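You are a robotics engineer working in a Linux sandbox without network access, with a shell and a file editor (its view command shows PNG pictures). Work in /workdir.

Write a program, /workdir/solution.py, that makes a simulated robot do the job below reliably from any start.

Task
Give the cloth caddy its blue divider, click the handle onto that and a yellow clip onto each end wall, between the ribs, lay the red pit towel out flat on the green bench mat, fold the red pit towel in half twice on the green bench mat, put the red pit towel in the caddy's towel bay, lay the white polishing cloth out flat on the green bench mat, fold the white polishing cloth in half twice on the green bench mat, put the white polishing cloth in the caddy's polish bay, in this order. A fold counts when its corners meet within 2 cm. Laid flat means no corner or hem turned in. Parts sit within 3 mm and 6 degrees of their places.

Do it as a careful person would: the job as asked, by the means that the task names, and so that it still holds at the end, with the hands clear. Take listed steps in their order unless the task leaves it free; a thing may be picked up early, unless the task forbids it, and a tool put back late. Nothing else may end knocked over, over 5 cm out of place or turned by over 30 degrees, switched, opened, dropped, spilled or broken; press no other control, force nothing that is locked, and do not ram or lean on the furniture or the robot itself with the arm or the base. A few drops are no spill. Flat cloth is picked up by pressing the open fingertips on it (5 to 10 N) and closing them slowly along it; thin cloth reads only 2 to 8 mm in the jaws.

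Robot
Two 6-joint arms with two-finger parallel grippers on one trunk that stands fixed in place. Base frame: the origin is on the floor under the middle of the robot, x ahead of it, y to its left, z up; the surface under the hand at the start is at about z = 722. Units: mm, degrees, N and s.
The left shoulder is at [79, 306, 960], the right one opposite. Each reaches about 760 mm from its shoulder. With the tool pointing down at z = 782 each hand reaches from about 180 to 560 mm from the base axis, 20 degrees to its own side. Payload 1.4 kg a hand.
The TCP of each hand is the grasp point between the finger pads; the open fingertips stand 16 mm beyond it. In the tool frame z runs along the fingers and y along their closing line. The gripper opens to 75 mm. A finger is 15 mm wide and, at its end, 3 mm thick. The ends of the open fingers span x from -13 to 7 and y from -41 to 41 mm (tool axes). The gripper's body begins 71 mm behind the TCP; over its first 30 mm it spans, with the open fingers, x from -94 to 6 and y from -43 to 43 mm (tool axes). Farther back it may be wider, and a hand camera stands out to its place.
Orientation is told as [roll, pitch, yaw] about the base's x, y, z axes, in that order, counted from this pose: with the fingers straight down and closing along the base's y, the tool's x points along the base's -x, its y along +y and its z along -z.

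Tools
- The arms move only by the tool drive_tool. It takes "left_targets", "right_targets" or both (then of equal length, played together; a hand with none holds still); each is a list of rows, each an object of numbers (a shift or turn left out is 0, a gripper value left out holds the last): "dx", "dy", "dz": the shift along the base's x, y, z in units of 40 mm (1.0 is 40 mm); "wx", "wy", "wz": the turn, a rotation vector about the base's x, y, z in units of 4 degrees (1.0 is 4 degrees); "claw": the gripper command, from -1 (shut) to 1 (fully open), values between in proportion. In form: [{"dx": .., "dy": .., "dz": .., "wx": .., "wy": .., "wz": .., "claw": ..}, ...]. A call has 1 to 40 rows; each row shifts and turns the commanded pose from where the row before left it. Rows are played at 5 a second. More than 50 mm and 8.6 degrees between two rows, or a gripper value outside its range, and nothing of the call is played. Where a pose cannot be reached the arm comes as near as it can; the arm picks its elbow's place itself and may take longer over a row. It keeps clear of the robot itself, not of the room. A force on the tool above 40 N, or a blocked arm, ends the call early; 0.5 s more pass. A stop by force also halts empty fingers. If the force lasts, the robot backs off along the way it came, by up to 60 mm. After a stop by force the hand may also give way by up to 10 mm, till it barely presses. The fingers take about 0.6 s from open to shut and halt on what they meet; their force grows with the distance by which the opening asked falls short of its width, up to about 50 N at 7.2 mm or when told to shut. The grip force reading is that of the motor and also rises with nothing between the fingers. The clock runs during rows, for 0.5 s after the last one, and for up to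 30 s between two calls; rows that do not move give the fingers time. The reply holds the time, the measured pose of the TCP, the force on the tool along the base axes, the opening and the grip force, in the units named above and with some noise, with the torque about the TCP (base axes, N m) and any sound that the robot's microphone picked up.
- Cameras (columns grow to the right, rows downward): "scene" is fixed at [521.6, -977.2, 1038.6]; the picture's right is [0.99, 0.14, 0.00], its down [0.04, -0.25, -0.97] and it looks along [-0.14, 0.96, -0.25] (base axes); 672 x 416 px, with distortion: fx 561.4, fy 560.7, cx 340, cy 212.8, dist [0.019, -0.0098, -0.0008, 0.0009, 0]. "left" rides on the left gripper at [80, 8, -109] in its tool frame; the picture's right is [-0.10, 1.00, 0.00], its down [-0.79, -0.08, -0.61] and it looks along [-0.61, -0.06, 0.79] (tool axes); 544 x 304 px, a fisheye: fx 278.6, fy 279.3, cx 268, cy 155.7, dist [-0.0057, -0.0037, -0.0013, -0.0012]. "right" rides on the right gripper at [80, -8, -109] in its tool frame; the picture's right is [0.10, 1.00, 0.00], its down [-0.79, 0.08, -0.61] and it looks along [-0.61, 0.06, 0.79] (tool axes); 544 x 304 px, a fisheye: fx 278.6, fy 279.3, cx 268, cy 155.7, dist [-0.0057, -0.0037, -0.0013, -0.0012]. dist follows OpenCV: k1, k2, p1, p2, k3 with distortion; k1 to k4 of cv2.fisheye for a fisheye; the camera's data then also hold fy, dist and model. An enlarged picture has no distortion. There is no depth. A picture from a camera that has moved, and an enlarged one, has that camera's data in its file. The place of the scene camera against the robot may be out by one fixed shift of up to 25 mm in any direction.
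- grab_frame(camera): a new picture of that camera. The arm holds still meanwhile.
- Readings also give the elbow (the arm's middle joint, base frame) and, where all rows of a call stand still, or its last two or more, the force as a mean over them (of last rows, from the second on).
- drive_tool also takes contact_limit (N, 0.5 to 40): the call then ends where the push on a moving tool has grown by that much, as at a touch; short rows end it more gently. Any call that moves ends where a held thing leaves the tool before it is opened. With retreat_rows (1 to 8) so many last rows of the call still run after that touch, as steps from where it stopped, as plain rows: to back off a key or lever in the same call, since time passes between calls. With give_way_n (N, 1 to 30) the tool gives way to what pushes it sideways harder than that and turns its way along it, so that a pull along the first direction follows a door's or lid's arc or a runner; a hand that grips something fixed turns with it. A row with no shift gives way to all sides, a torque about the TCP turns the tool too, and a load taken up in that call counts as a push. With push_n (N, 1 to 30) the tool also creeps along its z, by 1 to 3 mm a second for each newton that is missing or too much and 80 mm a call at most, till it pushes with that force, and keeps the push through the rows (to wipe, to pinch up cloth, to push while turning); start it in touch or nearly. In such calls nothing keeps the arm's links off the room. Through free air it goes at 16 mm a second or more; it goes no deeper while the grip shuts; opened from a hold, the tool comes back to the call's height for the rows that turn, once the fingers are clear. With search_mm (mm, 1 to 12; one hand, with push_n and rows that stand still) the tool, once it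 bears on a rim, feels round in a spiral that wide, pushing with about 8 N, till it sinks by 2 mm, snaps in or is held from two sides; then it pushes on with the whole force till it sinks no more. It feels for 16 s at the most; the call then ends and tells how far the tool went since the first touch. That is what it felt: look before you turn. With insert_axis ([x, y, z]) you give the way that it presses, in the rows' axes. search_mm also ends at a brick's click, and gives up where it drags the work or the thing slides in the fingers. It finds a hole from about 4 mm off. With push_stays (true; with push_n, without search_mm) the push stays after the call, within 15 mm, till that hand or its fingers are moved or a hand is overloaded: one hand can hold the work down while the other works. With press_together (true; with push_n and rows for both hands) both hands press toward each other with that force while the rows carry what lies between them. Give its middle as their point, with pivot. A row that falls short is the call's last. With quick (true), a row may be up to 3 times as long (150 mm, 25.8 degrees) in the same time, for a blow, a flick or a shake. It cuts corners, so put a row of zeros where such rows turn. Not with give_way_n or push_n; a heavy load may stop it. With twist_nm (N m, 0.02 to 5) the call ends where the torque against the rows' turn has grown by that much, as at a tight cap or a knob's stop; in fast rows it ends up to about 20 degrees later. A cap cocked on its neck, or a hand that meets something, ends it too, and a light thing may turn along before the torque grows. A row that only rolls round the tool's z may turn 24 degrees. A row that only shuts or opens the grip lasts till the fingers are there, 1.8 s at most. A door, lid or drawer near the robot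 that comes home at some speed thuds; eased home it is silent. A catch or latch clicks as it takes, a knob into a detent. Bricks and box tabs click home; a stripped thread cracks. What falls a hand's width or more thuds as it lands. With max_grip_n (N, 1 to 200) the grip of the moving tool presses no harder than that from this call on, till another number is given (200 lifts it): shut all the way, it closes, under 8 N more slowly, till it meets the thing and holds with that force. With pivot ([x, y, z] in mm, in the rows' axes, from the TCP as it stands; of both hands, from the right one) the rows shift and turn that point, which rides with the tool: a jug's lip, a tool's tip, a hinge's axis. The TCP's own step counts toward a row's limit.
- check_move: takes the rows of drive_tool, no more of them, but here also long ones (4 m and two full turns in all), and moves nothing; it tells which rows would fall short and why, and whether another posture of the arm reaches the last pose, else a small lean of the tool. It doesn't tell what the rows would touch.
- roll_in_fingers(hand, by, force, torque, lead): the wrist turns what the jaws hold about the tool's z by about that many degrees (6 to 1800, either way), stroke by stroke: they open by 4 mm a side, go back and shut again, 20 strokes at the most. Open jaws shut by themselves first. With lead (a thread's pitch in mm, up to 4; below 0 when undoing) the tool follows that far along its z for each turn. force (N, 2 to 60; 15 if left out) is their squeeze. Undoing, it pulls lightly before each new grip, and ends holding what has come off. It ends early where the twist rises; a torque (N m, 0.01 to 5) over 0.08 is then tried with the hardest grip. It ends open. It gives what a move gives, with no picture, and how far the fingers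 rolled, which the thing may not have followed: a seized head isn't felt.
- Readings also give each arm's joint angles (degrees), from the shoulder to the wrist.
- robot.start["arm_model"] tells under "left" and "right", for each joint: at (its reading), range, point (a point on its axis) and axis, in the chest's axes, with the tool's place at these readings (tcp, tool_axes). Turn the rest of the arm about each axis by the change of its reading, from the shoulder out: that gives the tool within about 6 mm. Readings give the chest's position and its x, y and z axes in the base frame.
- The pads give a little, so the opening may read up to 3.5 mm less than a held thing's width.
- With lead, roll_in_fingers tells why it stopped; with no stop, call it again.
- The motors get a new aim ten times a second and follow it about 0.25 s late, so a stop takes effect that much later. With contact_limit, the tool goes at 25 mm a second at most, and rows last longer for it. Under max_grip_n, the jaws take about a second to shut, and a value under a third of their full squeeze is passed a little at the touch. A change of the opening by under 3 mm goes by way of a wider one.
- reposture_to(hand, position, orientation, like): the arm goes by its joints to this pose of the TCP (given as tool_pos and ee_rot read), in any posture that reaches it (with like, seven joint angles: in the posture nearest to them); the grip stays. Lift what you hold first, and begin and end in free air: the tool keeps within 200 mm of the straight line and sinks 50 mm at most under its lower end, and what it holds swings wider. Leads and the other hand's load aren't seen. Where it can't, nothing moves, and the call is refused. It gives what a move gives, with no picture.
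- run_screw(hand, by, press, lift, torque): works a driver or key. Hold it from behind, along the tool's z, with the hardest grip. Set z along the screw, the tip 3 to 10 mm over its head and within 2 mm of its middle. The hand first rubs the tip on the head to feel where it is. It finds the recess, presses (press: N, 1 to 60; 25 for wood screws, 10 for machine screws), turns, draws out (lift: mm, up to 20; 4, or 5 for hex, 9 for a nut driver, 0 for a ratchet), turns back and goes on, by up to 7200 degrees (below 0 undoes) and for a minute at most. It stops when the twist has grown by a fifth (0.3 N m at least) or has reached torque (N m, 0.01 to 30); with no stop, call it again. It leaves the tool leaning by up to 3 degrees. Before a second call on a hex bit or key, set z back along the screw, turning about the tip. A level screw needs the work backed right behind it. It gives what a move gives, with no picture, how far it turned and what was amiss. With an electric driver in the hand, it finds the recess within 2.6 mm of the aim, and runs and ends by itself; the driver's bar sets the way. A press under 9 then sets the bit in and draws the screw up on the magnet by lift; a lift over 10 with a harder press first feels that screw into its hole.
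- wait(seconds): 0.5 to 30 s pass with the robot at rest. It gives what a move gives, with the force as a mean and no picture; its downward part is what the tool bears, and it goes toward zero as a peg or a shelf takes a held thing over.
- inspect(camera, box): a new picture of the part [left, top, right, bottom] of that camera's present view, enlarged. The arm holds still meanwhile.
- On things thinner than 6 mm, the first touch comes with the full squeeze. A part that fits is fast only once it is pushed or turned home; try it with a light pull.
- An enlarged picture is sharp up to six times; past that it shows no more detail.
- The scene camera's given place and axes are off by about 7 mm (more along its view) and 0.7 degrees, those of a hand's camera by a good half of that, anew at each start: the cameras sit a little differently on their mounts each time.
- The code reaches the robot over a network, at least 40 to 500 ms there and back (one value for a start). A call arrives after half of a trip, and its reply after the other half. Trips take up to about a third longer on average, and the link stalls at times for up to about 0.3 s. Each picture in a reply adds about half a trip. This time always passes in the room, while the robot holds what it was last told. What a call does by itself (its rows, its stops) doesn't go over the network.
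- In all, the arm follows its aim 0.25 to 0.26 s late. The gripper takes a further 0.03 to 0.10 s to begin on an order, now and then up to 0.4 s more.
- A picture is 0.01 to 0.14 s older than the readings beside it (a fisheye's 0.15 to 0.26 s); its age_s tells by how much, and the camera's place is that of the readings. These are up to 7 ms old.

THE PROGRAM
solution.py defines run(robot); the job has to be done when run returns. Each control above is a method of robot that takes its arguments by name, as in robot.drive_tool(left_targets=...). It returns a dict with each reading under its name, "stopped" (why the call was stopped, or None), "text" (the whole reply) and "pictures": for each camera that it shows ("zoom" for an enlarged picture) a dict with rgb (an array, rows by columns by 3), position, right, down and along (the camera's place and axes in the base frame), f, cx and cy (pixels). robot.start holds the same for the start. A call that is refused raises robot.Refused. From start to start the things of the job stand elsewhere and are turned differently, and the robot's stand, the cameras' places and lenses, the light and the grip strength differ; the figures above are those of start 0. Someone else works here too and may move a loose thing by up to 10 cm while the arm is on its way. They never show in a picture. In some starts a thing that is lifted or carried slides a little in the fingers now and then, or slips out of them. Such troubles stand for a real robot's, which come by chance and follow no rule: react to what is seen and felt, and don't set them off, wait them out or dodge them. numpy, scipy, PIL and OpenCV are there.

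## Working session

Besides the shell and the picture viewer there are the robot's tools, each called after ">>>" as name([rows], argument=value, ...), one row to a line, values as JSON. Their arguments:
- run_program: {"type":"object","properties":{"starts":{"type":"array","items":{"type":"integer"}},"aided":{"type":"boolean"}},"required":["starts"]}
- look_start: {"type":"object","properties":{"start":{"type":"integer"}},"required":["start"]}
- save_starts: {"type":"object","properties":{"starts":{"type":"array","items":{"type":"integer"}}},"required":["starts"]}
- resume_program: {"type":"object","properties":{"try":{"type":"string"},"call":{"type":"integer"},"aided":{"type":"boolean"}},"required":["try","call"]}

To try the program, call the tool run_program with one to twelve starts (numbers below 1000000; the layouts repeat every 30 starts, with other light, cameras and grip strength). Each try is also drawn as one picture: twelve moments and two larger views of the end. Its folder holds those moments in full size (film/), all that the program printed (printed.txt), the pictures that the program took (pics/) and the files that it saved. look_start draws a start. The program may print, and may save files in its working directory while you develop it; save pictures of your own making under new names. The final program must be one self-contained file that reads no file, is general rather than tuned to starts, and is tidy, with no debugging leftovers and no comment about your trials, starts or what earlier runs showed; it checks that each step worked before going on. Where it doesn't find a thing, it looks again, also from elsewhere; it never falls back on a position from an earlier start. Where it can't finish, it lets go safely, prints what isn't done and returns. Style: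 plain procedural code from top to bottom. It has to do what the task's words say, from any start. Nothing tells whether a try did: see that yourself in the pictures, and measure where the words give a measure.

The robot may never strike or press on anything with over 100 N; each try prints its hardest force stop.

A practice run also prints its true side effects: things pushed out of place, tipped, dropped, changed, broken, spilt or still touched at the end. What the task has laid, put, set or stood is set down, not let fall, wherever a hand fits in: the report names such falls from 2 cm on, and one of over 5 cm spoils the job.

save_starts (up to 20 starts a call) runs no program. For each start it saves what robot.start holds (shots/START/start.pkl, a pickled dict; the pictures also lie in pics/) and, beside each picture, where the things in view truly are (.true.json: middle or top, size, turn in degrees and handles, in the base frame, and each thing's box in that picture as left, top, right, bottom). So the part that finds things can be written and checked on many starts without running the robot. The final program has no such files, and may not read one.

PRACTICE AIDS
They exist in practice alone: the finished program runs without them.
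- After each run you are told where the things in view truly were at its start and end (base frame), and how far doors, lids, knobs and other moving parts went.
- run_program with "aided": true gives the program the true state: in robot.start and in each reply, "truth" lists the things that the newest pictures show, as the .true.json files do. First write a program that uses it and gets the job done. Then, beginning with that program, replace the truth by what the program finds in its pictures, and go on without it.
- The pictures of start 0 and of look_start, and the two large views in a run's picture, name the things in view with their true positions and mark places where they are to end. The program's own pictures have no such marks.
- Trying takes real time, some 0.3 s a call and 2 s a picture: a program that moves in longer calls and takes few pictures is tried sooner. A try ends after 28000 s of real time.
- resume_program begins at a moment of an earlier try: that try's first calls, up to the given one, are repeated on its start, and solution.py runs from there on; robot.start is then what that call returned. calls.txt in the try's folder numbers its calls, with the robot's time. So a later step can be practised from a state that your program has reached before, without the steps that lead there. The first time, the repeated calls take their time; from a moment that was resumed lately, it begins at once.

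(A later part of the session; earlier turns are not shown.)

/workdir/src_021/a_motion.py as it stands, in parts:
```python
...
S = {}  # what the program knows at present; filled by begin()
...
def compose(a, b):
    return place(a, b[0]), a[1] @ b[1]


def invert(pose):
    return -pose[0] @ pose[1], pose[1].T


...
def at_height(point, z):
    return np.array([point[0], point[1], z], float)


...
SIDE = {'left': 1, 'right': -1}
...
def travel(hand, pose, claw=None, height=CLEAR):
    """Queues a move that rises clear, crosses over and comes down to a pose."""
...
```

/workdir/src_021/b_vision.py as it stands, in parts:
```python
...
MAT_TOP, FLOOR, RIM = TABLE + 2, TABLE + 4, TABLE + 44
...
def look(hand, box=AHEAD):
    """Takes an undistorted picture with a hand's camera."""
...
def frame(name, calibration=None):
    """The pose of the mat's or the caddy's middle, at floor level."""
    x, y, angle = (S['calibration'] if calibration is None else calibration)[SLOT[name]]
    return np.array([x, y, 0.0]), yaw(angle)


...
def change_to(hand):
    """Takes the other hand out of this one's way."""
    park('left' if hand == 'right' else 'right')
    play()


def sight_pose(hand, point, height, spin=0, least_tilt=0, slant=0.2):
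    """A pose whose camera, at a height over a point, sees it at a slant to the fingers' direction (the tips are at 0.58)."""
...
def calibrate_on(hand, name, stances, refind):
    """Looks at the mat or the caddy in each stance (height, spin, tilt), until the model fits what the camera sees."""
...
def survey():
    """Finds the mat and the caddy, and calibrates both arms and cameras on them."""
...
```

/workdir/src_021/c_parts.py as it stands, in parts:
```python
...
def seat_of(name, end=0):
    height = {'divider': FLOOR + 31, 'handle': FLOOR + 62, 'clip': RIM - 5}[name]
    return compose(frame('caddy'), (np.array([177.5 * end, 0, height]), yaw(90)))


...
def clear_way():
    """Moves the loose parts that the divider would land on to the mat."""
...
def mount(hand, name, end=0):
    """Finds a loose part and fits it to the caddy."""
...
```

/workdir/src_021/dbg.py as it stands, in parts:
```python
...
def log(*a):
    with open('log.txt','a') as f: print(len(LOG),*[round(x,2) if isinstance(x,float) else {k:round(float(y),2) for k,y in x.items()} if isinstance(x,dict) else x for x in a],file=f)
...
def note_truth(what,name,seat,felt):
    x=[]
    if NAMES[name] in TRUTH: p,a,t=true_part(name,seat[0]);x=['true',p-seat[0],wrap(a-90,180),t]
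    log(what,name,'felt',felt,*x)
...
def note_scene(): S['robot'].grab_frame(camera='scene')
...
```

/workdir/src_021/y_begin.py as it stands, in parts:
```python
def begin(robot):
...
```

```bash
cd /workdir; cat src/dbg.py | cut -c1-330; cat build.sh mk.sh; cat src/e9.py src/e5.py| cut -c1-250
```

```text
import pickle, time, os, threading, traceback, sys
cv2.setNumThreads(1)
np.set_printoptions(suppress=True,linewidth=200,precision=1,floatmode='fixed')
LOG=[];VIEWS=[];TRUTH={};T0=time.time()
START=int(os.getcwd().split('start')[-1].split('_')[0])
def log(*a):
    with open('log.txt','a') as f: print(len(LOG),*[round(x,2) if isinstance(x,float) else {k:round(float(y),2) for k,y in x.items()} if isinstance(x,dict) else x for x in a],file=f)
class Spy:
    def __init__(s,robot): s.r=robot;s.start=robot.start;s.Refused=robot.Refused;s.note(robot.start)
    def note(s,r):
        for n in {t['name'] for t in r.get('truth',[])}: TRUTH[n]=[t for t in r['truth'] if t['name']==n]
    def __getattr__(s,name):
        def f(**k):
            t=time.time();r=getattr(s.r,name)(**k);s.note(r)
            d={a:b for a,b in r.items() if a!='pictures'}
            who='>'.join(x.name for x in traceback.extract_stack()[:-1] if x.name in globals() and x.name not in('run','main','play','look'))
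            LOG.append((name,k,d,dict(S['command']),who,time.time()-t,{h:goal(h) for h in SIDE},S['calibration'].copy()))
            if 'left_tool_pos' in r:
                x=[l for l in r['text'].split('\n') if l and not l.startswith(('left_','right_','chest','time','left joints','right joints','stops so'))]
                if x and not all('mean' in l for l in x): log('TEXT',who,x)
            return r
        return f
def note(*a): log(*a)
NAMES={'clip':'yellow label clip','handle':'carrying handle','divider':'blue divider'}
def true_part(name,near):
    c=TRUTH['cloth caddy'][0];C=(np.array(c['centre'])*FLAT,yaw(c['yaw']+90))
    t=min(TRUTH[NAMES[name]],key=lambda t:length(local(C,t['centre'])-near))
    return local(C,t['centre']),t['yaw']-c['yaw']-90,t.get('tilt')
def note_part(views,name,pose,share):
    for v in views: v.setdefault('parts',[]).append((name,pose))
    q=compose(invert(frame('caddy')),pose);x=[q[0]]
    if NAMES[name] in TRUTH: p,a,t=true_part(name,q[0]);x=['err',q[0]-p,wrap(bearing(q[1][:,0])-a,180),'tilt',t,np.degrees(np.arccos(min(1,q[1][2,2])))]
    log('fit',name,share,*x)
def note_truth(what,name,seat,felt):
    x=[]
    if NAMES[name] in TRUTH: p,a,t=true_part(name,seat[0]);x=['true',p-seat[0],wrap(a-90,180),t]
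    log(what,name,'felt',felt,*x)
def note_carries(cs):
    for c in cs: log('carry',c['hand'],c['name'],'cost',c['cost'],'w',c['width'],'tilt',np.degrees(np.arcsin(-c['grip'][1][2,0])),place(c['grip'],TIP),c['target'][0])
_look=look
def look(hand,box=AHEAD):
    v=_look(hand,box);v['call']=len(LOG);v['who']=LOG[-1][4];v['gap']=opening(hand);v['tools']={h:tool(h) for h in SIDE}
    flush();VIEWS.append(v);return v
def flush():
    for i,v in enumerate(VIEWS):
        if 'rgb' in v and i<len(VIEWS)-2: VIEWS[i]={a:b for a,b in v.items() if a not in('rgb','hidden')}
    if VIEWS: VIEWS[-1].setdefault('cal',S['calibration'].copy())
def dump():
    flush();pickle.dump((LOG,[{a:b for a,b in v.items() if a not in('rgb','hidden')} for v in VIEWS],{k:v for k,v in S.items() if k not in('robot','reply')}),open('log.pkl','wb'))
def run(robot):
    def dog(): log('WATCHDOG'); dump(); os._exit(3)
    t=threading.Timer(LIMIT,dog); t.daemon=True; t.start()
    try: main(Spy(robot))
    except Exception: log('EXC',traceback.format_exc()[-700:])
    finally: log('END sim',S['reply']['time_s'],'real',time.time()-T0,'cpu',time.process_time()); dump(); t.cancel()
def offset(): return frame('mat')[0]-np.array(TRUTH['green bench mat'][0]['top'])*FLAT if 'green bench mat' in TRUTH else frame('caddy')[0]-np.array(TRUTH['cloth caddy'][0]['centre'])*FLAT
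def own(cloth): return np.array(TRUTH[cloth['name']][0]['own_corners'])+offset()
def note_cloth(cloth,what):
    S['robot'].grab_frame(camera='scene');log_cloth(cloth,what)
def log_cloth(cloth,what):
    t=TRUTH[cloth['name']][0];c=own(cloth)
    log(what,'open',t['lies_open'],'top',t['top_z'],'own',(c-on_mat(0,0)).round().astype(int).tolist(),'d',[int(length((c[i]-c[j])*FLAT)) for i,j in((0,1),(1,2),(2,3),(3,0),(0,2),(1,3))])
def note_shape(cloth,shape):
    S['cloth']=cloth;c,s=four_sides(shape);shape['view']['cloth']=dict(cloth,own=own(cloth),outline=shape['outline'],truth=TRUTH[cloth['name']][0]);shape['view']['pinches']=S['pinched']=[]
    log('SHAPE',shape['open'],shape['whole'],'stray',float(s),sides_of(c));log_cloth(cloth,'  true')
RNG=np.random.default_rng(START)
def rel(p): return (np.array(p)-on_mat(0,0)).round().astype(int).tolist()
def note_pressed(*a): pass
def note_scene(): S['robot'].grab_frame(camera='scene')
def note_pinch(what,ps):
    if what=='shut': S['pinched']+=[(p['inner'],p['outer']) for p in ps]
    for p in ps:
        h=p['hand'];o=unit((p['outer']-p['inner'])*FLAT);d=tips(h)-p['inner']
        if what=='shut': log(what,h,'open',opening(h),'tilt',round(np.degrees(np.arccos(min(1,-p['pose'][1][2,2])))),'dir',round(bearing(o)),'off',np.array([d@o,np.cross(o,d)[2],tips(h)[2]-724]),'Fz',S['reply'][h+'_wrist_force'][2],S['reply'][h+'_grasp_force'])
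    if what!='shut': log(what,[opening(p['hand']) for p in ps],rel(own(S['cloth'])))
def note_held(what,ps,*a): log(what,[(rel(tips(p['hand'])),opening(p['hand'])) for p in ps],'own',rel(own(S['cloth'])),*a)
def note_tips(cloth,ts):
    c=own(cloth)
    for t in ts:
        d=length((c-t['point'])*FLAT);t['id']=int(d.argmin()) if d.min()<24 else -1
    log('tips',[(t['id'],round(float(t['likeness']),1)) for t in ts])
def note_pair(a,b):
    return V.get('oracle',0)*((a['id']>=0)+(b['id']>=0)+2*(min(a['id'],b['id'])>=0 and (a['id']-b['id'])%2)-1)
def note_style(p,line):
    o=unit(p['outer']-p['inner']);w={'along':line,'across':np.cross(line,UP),'diag':p['inward'],'trans':np.cross(p['inward'],UP)}[V['style']]
    return 5*(1-(o@w)**2)
def note_attempt(n,shape):
    if 'draw' in V: V['draw'](n,shape)
def restore(robot,run,call):
    L,_,st=pickle.load(open(f'/workdir/runs/{run}/log.pkl','rb'));S.clear();S.update(st);e=L[call-1]
    k=max(i for i in range(call) if 'left_tool_pos' in L[i][2])
    for x in L[:call]: robot.note(x[2])
    S.update(robot=robot,reply=L[k][2],command=dict(e[3]),calibration=e[7].copy(),queue={h:[] for h in SIDE},pinched=[],held={})
    S['reply']=robot.wait(seconds=0.5)
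    for h in SIDE:
        c=S['command'][h];forget_command(h);S['command'][h]=c;S['claw'][h]=opening(h)
def oc(cloth): return np.array(TRUTH[cloth['name']][0]['own_corners'])
def note_wipe(ps):
    S['pinched']+=[(p['inner'],p['inner']+p['stroke']) for p in ps];log('wipe',[(p['hand'][0],rel(p['inner'])[:2],p['stroke'][:2].round().tolist(),round(np.degrees(np.arccos(min(1,-p['pose'][1][2,2]))))) for p in ps])
def gaps_now(cloth,n):
    c=oc(cloth);d=length((c[:,None]-c)*FLAT)
    return d.max() if n==2 else min(max(d[0,1],d[2,3]),max(d[1,2],d[3,0]))
def note_stroke(n,rests,strokes): log('  rest',n,*[np.array([rests[h]@unit(strokes[h]),np.cross(unit(strokes[h]),rests[h])[2],tips(h)[2]-724]) for h in rests])
MOCK='mock' in os.getcwd()
def note_trouble(): log('TROUBLE',traceback.format_exc()[-600:])
def note_bay(view,shows,rim): view['bay']=(np.packbits(shows>0),rim,own(S['cloth']))
def note_fold(cloth):
    V['T']=list(np.argsort(own(cloth)[:,0])[:2]);log('===== fold',cloth['colour'],S['reply']['time_s'],cloth['aim'])
def note_hems(cloth,top,bot,shape):
    u=unit((top[1]-top[0])*FLAT);B=np.c_[np.cross(u,UP),u];o=own(cloth);est=(bot-top)@B
    T=sorted(V['T'],key=lambda i:o[i]@u);Bo=sorted(set(range(4))-set(T),key=lambda i:o[i]@u);V['order']=[Bo[1],T[1],T[0],Bo[0]]
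    if MOCK: V['mockn']=V.get('mockn',0)+1;top[:]=bot-np.outer([[25,12],[-15,5],[0,0]][(V['mockn']-1)%3],B[:,0])
    log('HEMS est',*est,'true',*((o[Bo]-o[T])@B))
def note_stack(cloth,what,shape=None,points=None,gap=0,stroke=None):
    w=-frame('mat')[1][:,1];o=own(cloth)[V['order']];B=np.c_[w,np.cross(w,UP)];f=lambda P:''.join('(%d,%d)'%tuple(p) for p in (np.reshape(P,(-1,3))@B).round());x=[]
    if what=='strip': log('===== fold2',S['reply']['time_s'],cloth['bite'],{k:V[k] for k in('grasp','depth','shift','comb','slope')});return
    if shape: shape['view']['cloth']['order']=list(V['order']);x=['est %d'%gap,f(points-o[0]),'stroke',f(stroke)]
    log('STACK',what,'gap',round(gaps_now(cloth,2)),f(o[1:]-o[0]),'z',(o[:,2]-724).round().astype(int),TRUTH[cloth['name']][0]['lies_open'],*x)
#!/bin/bash
# ./build.sh e3  -> experiment ; ./build.sh -> final
cd /workdir/src
if [ -n "$1" ]; then cat [a-d]_*.py y_*.py dbg.py $1.py > ../solution.py; else cat [a-d]_*.py y_*.py z_*.py > ../solution.py; fi
#!/bin/bash
# mock runs on two cores
a=();b=();i=0;for s in "$@"; do if ((i%2)); then b+=($s); else a+=($s); fi; i=$((i+1)); done
timeout 560 python3 mock.py "${a[@]}" > /tmp/m1.txt 2>&1 &
timeout 560 python3 mock.py "${b[@]}" > /tmp/m2.txt 2>&1; wait; cat /tmp/m1.txt /tmp/m2.txt | cut -c1-520
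LIMIT=900
def main(robot):
    run_,call,cloth={33:('012_start33',72,POLISHER),48:('012_start48',55,TOWEL)}[START]
    restore(robot,run_,call);h='right'
    tests=[(3,.5,70,6,12,1),(3,.5,34,6,7,0),(0,.5,70,3,12,0),(2,.5,50,6,9,1),(0,.25,50,10,9,0),(2,.75,50,6,25,0),(3,.25,50,2,9,0),(3,.75,70,10,12,0)]
    for side,fr,span,force,rows,pics in tests:
        shape=see_cloth(cloth,work_spot());c=outermost(shape,four_sides(shape)[0])
        a,b=c[side-1],c[side];along=unit(b-a);inw=np.cross(UP,along);p=at_height(a+(b-a)*fr+20*inw,MAT_TOP+cloth['layer'])
        pinch=cheapest(cloth,top_pinches(h,p,along,span,0,inw));pinch['force']=force
        approach([pinch]);press_on([pinch],False);play();base=oc(cloth);t0=tips(h)
        log('=== test',side,fr,span,force,rows,'tilt',round(np.degrees(np.arccos(min(1,-pinch['pose'][1][2,2])))),'F',S['reply'][h+'_wrist_force'],'z',t0[2]-724)
        for g in (2/3,1/3,0) if pics else (0,):
            plan(h,claw=pinch['gap']*g,rows=rows//3 if pics else rows);pause(h,1 if g else 3);play()
            if pics: look(h,FINGERS)
            d=(oc(cloth)-base)@along;ia,ib=[length((base+offset()-q)*FLAT).argmin() for q in(a,b)]
            log('gap',opening(h),S['reply'][h+'_grasp_force'],'gather',d[[ia,ib]],'hand',(tips(h)-t0)@along,'F',S['reply'][h+'_wrist_force'],'z',tips(h)[2]-724,'top',TRUTH[cloth['name']][0]['top_z'])
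        plan(h,claw=75,rows=8);pause(h,1);play();d=(oc(cloth)-base)@along;log('reopened',d[[ia,ib]])
        plan(h,rows=1,push=np.zeros(3));plan(h,raised(goal(h),40));play()
LIMIT=1700
RED=dict(name='red pit towel',colour='red',side=260.,bay='towel');WHITE=dict(name='white polishing cloth',colour='white',side=250.,bay='polish')
PLAN={2:(RED,dict(oracle=1)),3:(RED,dict(oracle=1,gap=32,fold='across',fold2='hem',square=0)),25:(RED,dict(oracle=1,iron=1,roll=0,bias=15)),18:(RED,dict(first='tip',fold='along',oracle=1,force=7)),
      6:(WHITE,dict(oracle=1)),4:(WHITE,dict(oracle=1,gap=32,fold2='hem',first='tip')),24:(WHITE,dict(oracle=1,first='tip',iron=5,bias=15,stow=34,square=-1)),5:(WHITE,dict(fold='along',force=7))}
def assemble():
    clear_way();change_to('right');calibrate_on('right', 'caddy', [(190, -20, 40)], False)
    for h,n,e in(('right','divider',0),('left','handle',0),('left','clip',-1),('left','clip',1)):
        log('=====',n,e,S['reply']['time_s']);mount(h,n,e)
    for n,e in(('handle',0),('clip',-1),('clip',1)): inspect_seat(n,e)
def main(robot):
    begin(robot);survey()
    if START not in PLAN: return assemble()
    cloth,v=PLAN[START];V.update(v,tries=6)
    S['holder']=((on_mat(190,75,30),np.eye(3)),np.array([50.,180,64]))
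    S['fitted']=[((np.array([0,0,746.]),yaw(90)),PLATE),((np.array([0,0,777.]),yaw(90)),TAB),((np.array([0,0,788.]),yaw(90)),SIZE['handle'])]
    try: shape=lay_flat(cloth)
    except RuntimeError as e:
        log(e);shape=see_cloth(cloth)
        if shape['open']<.85: return
    log('===== fold',S['reply']['time_s'])
    for i in range(2):
        first_fold(cloth,shape);shape=see_cloth(cloth)
        if shape['open']<.75: break
    note_cloth(cloth,'fold1')
    way=second_fold(cloth,shape);shape=see_cloth(cloth);note_cloth(cloth,'fold2')
    stow(cloth,shape,way);change_to('left')
    travel('left',sight_pose('left',place(frame('caddy'),[BAY[cloth['bay']],0,FLOOR]),260),75);look('left');note_cloth(cloth,'stowed')
```

```bash
cd /workdir; cat > src/e15.py <<'EOF'
LIMIT=1000
def main(robot):
    begin(robot);survey();log('===== surveyed',S['reply']['time_s'])
    try:
        clear_way();change_to('right');calibrate_on('right', 'caddy', [(190, -20, 40)], False)
        for h,n,e in(('right','divider',0),('left','handle',0),('left','clip',-1),('left','clip',1)):
            log('=====',n,e,S['reply']['time_s']);mount(h,n,e)
    finally:
        S['queue']={h:[] for h in SIDE};change_to('left');travel('left',sight_pose('left',at_height(frame('caddy')[0],FLOOR),330,0,10),75);look('left');note_scene()
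        for n,e in(('divider',0),('handle',0),('clip',-1),('clip',1)): note_truth('FINAL',n,compose(invert(frame('caddy')),seat_of(n,e)),0)
EOF
./build.sh e15; ./mk.sh 210 211 | tail -30; cat src/a_motion.py
```

```text
210 calls 170 sim s 294 lowest 684 cpu 5.8 [] {}
211 calls 192 sim s 337 lowest 683 cpu 6.3 [] {('beam', 'mount>insert>lower'): (-17, 106, 3), ('beam', 'mount>made_fast>inspect_seat>look>look'): (-4, 109, 18), ('beam', 'mount>made_fast>press_home'): (-18, 130, 6)}
"""Assembles the cloth caddy, then lays out, folds and stows the towel and the polishing cloth.

Lengths are in mm, angles in degrees. A pose is a pair (position, rotation matrix) in the base frame.
"""
import re

import cv2
import numpy as np
from scipy.linalg import block_diag
from scipy.spatial.transform import Rotation

# ---------------------------------------------------------------- geometry

UP = np.array([0.0, 0.0, 1.0])
FLAT = np.array([1.0, 1.0, 0.0])
S = {}  # what the program knows at present; filled by begin()


def turn(vector):
    return cv2.Rodrigues(np.radians(np.array(vector, float)))[0]


def yaw(angle):
    return turn([0, 0, angle])


def turn_vector(rotation):
    return Rotation.from_matrix(rotation).as_rotvec(degrees=True)


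def length(vector):
    return np.linalg.norm(vector, axis=-1)


def unit(vector):
    vector = np.asarray(vector, float)
    return vector / (length(vector)[..., None] + 1e-12)


def bearing(vector):
    return np.degrees(np.arctan2(vector[1], vector[0]))


def wrap(angle, period=360):
    return (angle + period / 2) % period - period / 2


def place(pose, points):
    """From a pose's own frame to the frame that the pose is given in."""
    return pose[0] + np.asarray(points, float) @ pose[1].T


def local(pose, points):
    return (np.asarray(points, float) - pose[0]) @ pose[1]


def compose(a, b):
    return place(a, b[0]), a[1] @ b[1]


def invert(pose):
    return -pose[0] @ pose[1], pose[1].T


def raised(pose, height):
    return pose[0] + height * UP, pose[1]


def shifted(pose, shift):
    return pose[0] + shift, pose[1]


def pivoted(pose, point, vector):
    """A pose turned about a point."""
    return point + turn(vector) @ (pose[0] - point), turn(vector) @ pose[1]


def at_height(point, z):
    return np.array([point[0], point[1], z], float)


# ---------------------------------------------------------------- the arms

SIDE = {'left': 1, 'right': -1}
DOWN = np.diag([-1.0, 1.0, -1.0])
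TIP = np.array([4.0, 0.0, 16.0])  # the fingertips, in the tool frame
UPPER_ARM, FOREARM, WRIST, ELBOW_BEND = 264.0, 252.2, 74.0, np.radians(13.77)
FLANGE = np.array([44.06, 0.0, 166.3])
JOINT_LOW = np.array([-143, -83, 42, -83, 7, -113])
JOINT_HIGH = np.array([143, 113, 170, 83, 173, 113])
DEAD_BAND = np.array([0.5, 1.1, 0.95, 0.83, 0.84, 0.85])  # how far friction and play keep a joint behind its command
PLAY = np.array([0.2, 0.06, 0.05, 0.08, 0.12, 0.2])
RATTLE = np.array([0.2, 0.1, 0.1, 0.25, 0.3, 0.3])
STIFFNESS = np.array([80.0, 80.0, 80.0, 10.0, 10.0, 10.0])  # N m per radian
# The room that the robot keeps round an arm, as balls: link (upper arm, forearm, wrist, tool), place on it and radius.
BALLS = np.array([[0, 0, 0, 10, 70], [0, 0, 0, -100, 52], [1, -35, 0, -200, 58], [1, -35, 0, -140, 42], [1, -35, 0, -80, 40],
                  [1, 0, 0, 0, 54], [1, 29, 0, 28, 43], [2, -67, 0, -4, 38], [2, -25, 0, 0, 38], [2, 20, 0, -10, 40],
                  [3, -44, 0, -110, 36], [3, -90, 50, -68, 15], [3, -90, -50, -68, 15], [3, -80, 0, -76, 22], [3, -12, 63, -66, 11],
                  [3, -12, -63, -66, 11], [3, 84, 0, -124, 17], [3, 40, 0, -112, 12], [3, -35, 45, -22, 14], [3, -35, -45, -22, 14],
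                  [3, -4, 0, -4, 36]], float)
TABLE = 722.0
CLEAR = TABLE + 128  # a TCP this high passes over everything on the bench

# Calibration, estimated from the pictures. For each arm: joint offsets (6), the camera's shift and turn on its
# mount (6), the arm base's shift and turn (6) and sag (3). For the mat and the caddy: x, y and yaw.
SLOT = {'left': slice(0, 21), 'right': slice(21, 42), 'mat': slice(42, 45), 'caddy': slice(45, 48)}
ARM_GUESS = np.r_[0, -0.5, 0.2, np.zeros(13), -0.55, 0, 0.04, 0.07, 0.42]
ARM_SPREAD = np.r_[0.6, 0.8, 1, 2.4, 1.4, 2.7, 3, 3, 3.7, [0.35] * 3, 5, 3, 3, 0.3, 0.5, 0.4, 0.03, 0.1, 0.3]


def arm_base(hand):
    return np.array([60.0, 300.0 * SIDE[hand], 960.0])


def forward(hand, joints):
    swing, shoulder, elbow, wrist, roll, spin = np.radians(joints)
    out = np.array([np.cos(swing), np.sin(swing), 0])
    side = np.array([-out[1], out[0], 0])
    pitch = shoulder + elbow + wrist
    links = np.array([UPPER_ARM, FOREARM, WRIST])
    slopes = np.array([shoulder, shoulder + elbow - ELBOW_BEND, pitch])
    centre = arm_base(hand) + out * (20 + links @ np.sin(slopes)) + UP * (links @ np.cos(slopes))
    ahead = out * np.sin(pitch) + UP * np.cos(pitch)
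    x = out * np.cos(pitch) - UP * np.sin(pitch)
    y = side * np.sin(roll) - ahead * np.cos(roll)
    rotation = np.column_stack([x * np.cos(spin) + y * np.sin(spin), y * np.cos(spin) - x * np.sin(spin),
                                ahead * np.sin(roll) + side * np.cos(roll)])
    return centre + rotation @ FLANGE, rotation


def inverse(hand, pose):
    """Joint angles for a pose; the elbow comes out straight if the pose is too far away."""
    centre = pose[0] - pose[1] @ FLANGE - arm_base(hand)
    swing = np.arctan2(centre[1], centre[0])
    out = np.array([np.cos(swing), np.sin(swing), 0])
    side = np.array([-out[1], out[0], 0])
    z = pose[1][:, 2]
    pitch = np.arctan2(z @ out, z[2]) % (2 * np.pi)
    radius, height = centre @ out - 20 - WRIST * np.sin(pitch), centre[2] - WRIST * np.cos(pitch)
    bend = np.arccos(max(-1, min(1, (radius ** 2 + height ** 2 - UPPER_ARM ** 2 - FOREARM ** 2) / (2 * UPPER_ARM * FOREARM))))
    shoulder = np.arctan2(radius, height) - np.arctan2(FOREARM * np.sin(bend), UPPER_ARM + FOREARM * np.cos(bend))
    roll = np.arccos(max(-1, min(1, z @ side)))
    x = out * np.cos(pitch) - UP * np.sin(pitch)
    y = side * np.sin(roll) - (out * np.sin(pitch) + UP * np.cos(pitch)) * np.cos(roll)
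    spin = np.arctan2(y @ pose[1][:, 0], x @ pose[1][:, 0])
    return np.degrees([swing, shoulder, bend + ELBOW_BEND, pitch - shoulder - bend - ELBOW_BEND, roll, spin])


def joint_error(errors, joints):
    """By how much the true joint angles exceed the motors' readings."""
    _, shoulder, elbow, wrist, roll, _ = np.radians(joints)
    on_wrist = (0.74 + 0.6 * np.sin(roll)) * np.sin(shoulder + elbow + wrist)
    on_elbow = on_wrist + 4.5 * np.sin(shoulder + elbow - ELBOW_BEND)
    error = errors[:6].copy()
    error[1:4] += errors[18:21] * [on_elbow + 7.9 * np.sin(shoulder), on_elbow, on_wrist]
    return error


def base_error(hand, errors):
    rotation = turn(errors[15:18])
    shift = errors[12:15] + [4.4 * errors[3], 2.2 * errors[4], 0]  # wrist offsets turn the hand more than they move its tips
    return arm_base(hand) + shift - rotation @ arm_base(hand), rotation


def errors_of(hand):
    return S['calibration'][SLOT[hand]]


def reading(hand):
    rotation = Rotation.from_euler('xyz', S['reply'][hand + '_ee_rot'], degrees=True).as_matrix()
    return np.array(S['reply'][hand + '_tool_pos'], float), rotation @ DOWN


def opening(hand):
    return S['reply'][hand + '_opening']


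def true_joints(hand, read, errors):
    joints = inverse(hand, read)
    return joints + joint_error(errors, joints) - PLAY * np.tanh((inverse(hand, S['command'][hand]) - joints) / 0.3)


def true_pose(hand, read, errors):
    return compose(base_error(hand, errors), forward(hand, true_joints(hand, read, errors)))


def tool(hand):
    """Where the TCP truly is."""
    return true_pose(hand, reading(hand), errors_of(hand))


def joints_for(hand, pose):
    return inverse(hand, compose(invert(base_error(hand, errors_of(hand))), pose))


def pose_at(hand, joints):
    return compose(base_error(hand, errors_of(hand)), forward(hand, joints))


def goal(hand):
    """Where the TCP will be after the moves planned so far."""
    return pose_at(hand, S['goal'][hand])


def reserve(hand, pose):
    """The least distance of a joint from the end of its useful range; below zero the pose is out of reach."""
    joints = joints_for(hand, pose)
    return min((joints - JOINT_LOW).min(), (JOINT_HIGH - joints).min())


def arm_balls(hand, joints):
    """The centres of the balls that fill an arm."""
    swing, shoulder, elbow, wrist = joints[:4]
    point, links = arm_base(hand) + 20 * yaw(swing)[:, 0], []
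    for span, slope in ((UPPER_ARM, shoulder), (FOREARM, shoulder + elbow - np.degrees(ELBOW_BEND)), (WRIST, shoulder + elbow + wrist)):
        rotation = yaw(swing) @ turn([0, slope, 0])
        point = point + span * rotation[:, 2]
        links.append((point, rotation))
    links.append(forward(hand, joints))
    return np.vstack([place(link, BALLS[BALLS[:, 0] == index, 1:4]) for index, link in enumerate(links)])


def balls_at(hand, pose):
    joints = joints_for(hand, pose)
    return arm_balls(hand, joints - joint_error(errors_of(hand), joints))


def arms_apart(left, right):
    """The gaps between all balls of the left arm and all of the right."""
    return length(left[..., :, None, :] - right[..., None, :, :]) - BALLS[:, 4:] - BALLS[:, 4]


def trunk_room(balls):
    """How far an arm stays from the robot's trunk and the beam that crosses it."""
    beam = length(np.maximum(np.abs(balls - [0, 0, 831.5]) - [162, 420, 29.5], 0)) - BALLS[:, 4] - 10 * (BALLS[:, 1] > 80)
    return min(beam[2:].min(), length(np.maximum(np.abs(balls[0, :2]) - [62, 90], 0)) - BALLS[0, 4])


def aim(point, heading, tilt):
    """The pose with the fingertips at a point, leaning so that they point along a heading, with the jaws level."""
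    rotation = yaw(heading) @ turn([0, -tilt, 0]) @ DOWN
    return point - rotation @ TIP, rotation


def outward(hand, point):
    return bearing(point - arm_base(hand))


def leaning(hand, point, rotation):
    """The pose with the fingertips at a point that the arm reaches with the least lean and spin away from a rotation."""
    across, poses = yaw(outward(hand, point))[:, 1], []
    for lean in sorted(range(-60, 90, 3), key=abs):
        turned = turn(-lean * across) @ rotation
        spin = S['goal'][hand][5] + wrap(joints_for(hand, (point - turned @ TIP, turned))[5] - S['goal'][hand][5])
        turned = turned @ yaw(np.clip(spin, -104, 104) - spin)
        poses.append((point - turned @ TIP, turned))
        if reserve(hand, poses[-1]) > 4:
            return poses[-1]
    return max(poses, key=lambda pose: reserve(hand, pose))


def reach(hand, point, tilt=0):
    return leaning(hand, point, aim(point, outward(hand, point), tilt)[1])


# ---------------------------------------------------------------- moving

def forget_command(hand):
    """After a stop the robot takes the place where the hand stands as its new command."""
    S['command'][hand] = reading(hand)
    S['goal'][hand] = true_joints(hand, reading(hand), errors_of(hand))
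    S['lead'][hand], S['trim'][hand] = np.zeros(6), np.zeros(6)
    S['push'][hand] = np.zeros(3)


def levers(hand, joints, point=TIP):
    """How a point of the tool moves with each joint, in mm a degree."""
    at = place(forward(hand, joints), point)
    return np.array([place(forward(hand, joints + step), point) - at for step in np.eye(6) * 0.01]) / 0.01


def queue_row(hand):
    """Queues the command that takes the joints to their goal against friction and makes them give the push."""
    joints = S['goal'][hand]
    command = joints - joint_error(errors_of(hand), joints) + S['lead'][hand] + S['trim'][hand]
    if S['push'][hand].any():
        torques = np.degrees(levers(hand, joints)) @ S['push'][hand] / 1000
        command += np.degrees(torques / STIFFNESS)
    S['queue'][hand].append((forward(hand, np.clip(command, JOINT_LOW - [4, 4, 20, 4, 4, 4], JOINT_HIGH + 4)), S['claw'][hand]))


def route(hand, pose, count):
    """Joint angles along the straight line to a pose, or straight through joint space if that line can't be held."""
    start, first, last = goal(hand), S['goal'][hand], joints_for(hand, pose)
    swing = turn_vector(pose[1] @ start[1].T)
    shares = np.arange(count + 1) / count
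    path = np.array([joints_for(hand, (start[0] + share * (pose[0] - start[0]), turn(share * swing) @ start[1])) for share in shares])
    low, high = np.min([JOINT_LOW, first, last], 0) - 2, np.max([JOINT_HIGH, first, last], 0) + 2
    if (path < low).any() or (path > high).any() or np.abs(np.diff(path, axis=0)).max() > 30:
        path = first + shares[:, None] * (last - first)
    return path[1:]


def rows_needed(hand, pose, step):
    swing = max(length(turn_vector(pose[1] @ goal(hand)[1].T)), abs(joints_for(hand, pose)[5] - S['goal'][hand][5]) * 0.8)
    return int(max(length(pose[0] - goal(hand)[0]) / step, swing / 7)) + 1


def plan(hand, pose=None, claw=None, step=35, rows=None, push=None):
    """Queues a move (step: mm a row). The opening and the force on what the tips touch change evenly along it."""
    pose = pose or goal(hand)
    count = rows or rows_needed(hand, pose, step)
    for index, joints in enumerate(route(hand, pose, count)):
        S['lead'][hand] = np.clip(S['lead'][hand] + (joints - S['goal'][hand]) * DEAD_BAND / 0.2, -DEAD_BAND, DEAD_BAND)
        S['goal'][hand] = joints
        if claw is not None:
            S['claw'][hand] += (claw - S['claw'][hand]) / (count - index)
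        if push is not None:
            S['push'][hand] = S['push'][hand] + (push - S['push'][hand]) / (count - index)
        queue_row(hand)


def pause(hand, rows):
    for _ in range(rows):
        queue_row(hand)


def plan_together(poses, step=35, **options):
    """Queues moves of one or both hands that begin and end at the same time."""
    longest = max(len(queue) for queue in S['queue'].values())
    count = max(rows_needed(hand, pose, step) for hand, pose in poses.items())
    for hand, pose in poses.items():
        pause(hand, longest - len(S['queue'][hand]))
        plan(hand, pose, rows=count, **options)


def stagger():
    """Delays one hand's queued moves by as few rows as keep the arms apart."""
    if not all(S['queue'].values()):
        return
    rows = {hand: [(S['command'][hand], S['queue'][hand][0][1])] + S['queue'][hand] for hand in SIDE}
    left, right = (np.array([arm_balls(hand, inverse(hand, pose)) for pose, _ in rows[hand]]) for hand in SIDE)
    room, ticks, best = arms_apart(left[:, None], right).min(axis=(2, 3)), np.arange(len(left) + len(right)), (-np.inf, 0)
    for delay in range(-len(left), len(right) + 1):
        gaps = room[np.clip(ticks - max(delay, 0), 0, len(left) - 1), np.clip(ticks + min(delay, 0), 0, len(right) - 1)]
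        best = max(best, (min(gaps.min(), 35) - 0.3 * abs(delay), delay))
    for hand in SIDE:
        S['queue'][hand][:0] = rows[hand][:1] * max(0, best[1] * SIDE[hand])


def send(queues):
    """Turns commanded poses into rows and runs them. Gives how many of the poses were reached."""
    rows, origins = {hand: [] for hand in queues}, []
    for index in range(max(len(queue) for queue in queues.values())):
        steps = {}
        for hand, queue in queues.items():
            pose, claw = queue[min(index, len(queue) - 1)]
            steps[hand] = pose[0] - S['command'][hand][0], turn_vector(pose[1] @ S['command'][hand][1].T), claw
            S['command'][hand] = pose
        parts = 1 + int(max(max(length(shift) / 49.5, length(swing) / 8.5) for shift, swing, _ in steps.values()))
        origins += [index] * parts
        for hand, (shift, swing, claw) in steps.items():
            values = np.r_[shift / 40 / parts, swing / 4 / parts, np.clip(claw / 37.5 - 1, -1, 1)]
            rows[hand] += [dict(zip(('dx', 'dy', 'dz', 'wx', 'wy', 'wz', 'claw'), values.tolist()))] * parts
    for first in range(0, len(origins), 40):
        reply = S['reply'] = S['robot'].drive_tool(max_grip_n=S['squeeze'], **{hand + '_targets': rows[hand][first:first + 40] for hand in queues})
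        S['snaps'] += 'snap' in reply['text'] or 'click' in reply['text']
        if reply['stopped'] or 'out of reach' in reply['text']:
            for hand in SIDE if reply['stopped'] else queues:
                forget_command(hand)
            S['adrift'] = set() if reply['stopped'] else S['adrift'] | set(queues)
            row = re.search(r'row (\d+)', reply['stopped'] or '')
            return origins[min(first + (int(row[1]) - 1 if row else 0), len(origins) - 1)]
    return origins[-1] + 1


def play():
    """Runs the queued moves. Tells whether they ran to their end.

    Cloth that settles in the jaws is often reported as lost, so that stop only counts while a part is held."""
    queues = {hand: queue for hand, queue in S['queue'].items() if queue}
    planned = {key: dict(S[key]) for key in ('goal', 'lead', 'trim', 'push')}
    S['queue'] = {hand: [] for hand in SIDE}
    for _ in range(5) if queues else ():
        S.update({key: dict(value) for key, value in planned.items()})
        done = send(queues)
        if done == max(len(queue) for queue in queues.values()):
            return True
        if S['held'] or 'left the tool' not in (S['reply']['stopped'] or ''):
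            break
        queues = {hand: queue[min(done, len(queue) - 1):] for hand, queue in queues.items()}
    return not queues


def renew_commands():
    """After a move that fell short the robot's command is unknown: gives it anew for hands that stand in free air."""
    for hand in [hand for hand in S['adrift'] if reading(hand)[0][2] > CLEAR - 20]:
        position, rotation = S['command'][hand]
        try:
            S['reply'] = S['robot'].reposture_to(hand=hand, position=position.tolist(), like=list(S['reply'][hand + '_joint angles']),
                                                 orientation=Rotation.from_matrix(rotation @ DOWN).as_euler('xyz', degrees=True).tolist())
            S['adrift'].discard(hand)
        except S['robot'].Refused:
            continue


def travel(hand, pose, claw=None, height=CLEAR):
    """Queues a move that rises clear, crosses over and comes down to a pose."""
    start = goal(hand)
    if length((pose[0] - start[0]) * FLAT) > 12 or length(turn_vector(pose[1] @ start[1].T)) > 10:
        if start[0][2] < height - 5:
            plan(hand, raised(start, height - start[0][2]))
            pause(hand, 1)
        S['trim'][hand] = np.zeros(6)
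        plan(hand, raised(pose, max(0, height - pose[0][2])), claw, step=42)
    plan(hand, pose, claw, step=25)


def tips(hand):
    return place(tool(hand), TIP)


def relax(hand):
    """Queues a row that takes all force off the hand where it stands."""
    S['goal'][hand] = joints_for(hand, tool(hand))
    S['lead'][hand], S['trim'][hand], S['push'][hand] = np.zeros(6), np.zeros(6), np.zeros(3)
    queue_row(hand)


def dip(hand, depth, rows):
    """Queues a move down by the shoulder alone, which leaves the other joints as they stand."""
    change = -depth / levers(hand, S['goal'][hand])[1, 2]
    S['lead'][hand][1] = np.sign(change) * DEAD_BAND[1]
    for _ in range(rows):
        S['goal'][hand] = S['goal'][hand] + [0, change / rows, 0, 0, 0, 0]
        queue_row(hand)


def hover(hand, pose, height):
    """Queues a move to where a dip by a height ends in a pose."""
    target = joints_for(hand, pose)
    target[1] += height / levers(hand, target)[1, 2]
    plan(hand, pose_at(hand, target), step=7)
    pause(hand, 1)


def line_up(hand, pose, point=TIP, tolerance=0.9):
    """Lets the wrist make up for the other joints' friction, until a dip would take a point of the tool to its place in a pose.

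    Tells whether it stood nearly right from the first."""
    target = joints_for(hand, pose)
    lever = levers(hand, target, point)
    sway = length(lever - lever[1] * lever[:, 2:] / lever[1, 2])
    urge, misses = np.zeros(6), []
    while play() and len(misses) < 7:
        joints = joints_for(hand, tool(hand))
        steps = np.linalg.solve(lever[[1, 3, 4]].T, (target - joints) @ lever)[1:]
        misses.append((np.abs(steps) * sway[3:5]).max())
        note('line', steps * sway[3:5])
        if misses[-1] <= tolerance + 0.3 * (len(misses) == 1):
            return len(misses) == 1
        for joint, step in zip((3, 4), steps):
            if abs(step) * sway[joint] > tolerance:
                way = np.sign(step)
                urge[joint] = urge[joint] * 1.3 + 0.14 * way if urge[joint] * way > 0 else 0.01 * way
                S['lead'][hand][joint] = way * DEAD_BAND[joint]
                S['trim'][hand][joint] = np.clip(joints[joint] + step + urge[joint] - S['goal'][hand][joint], -3.5, 3.5)
        pause(hand, 1)
    return False
```

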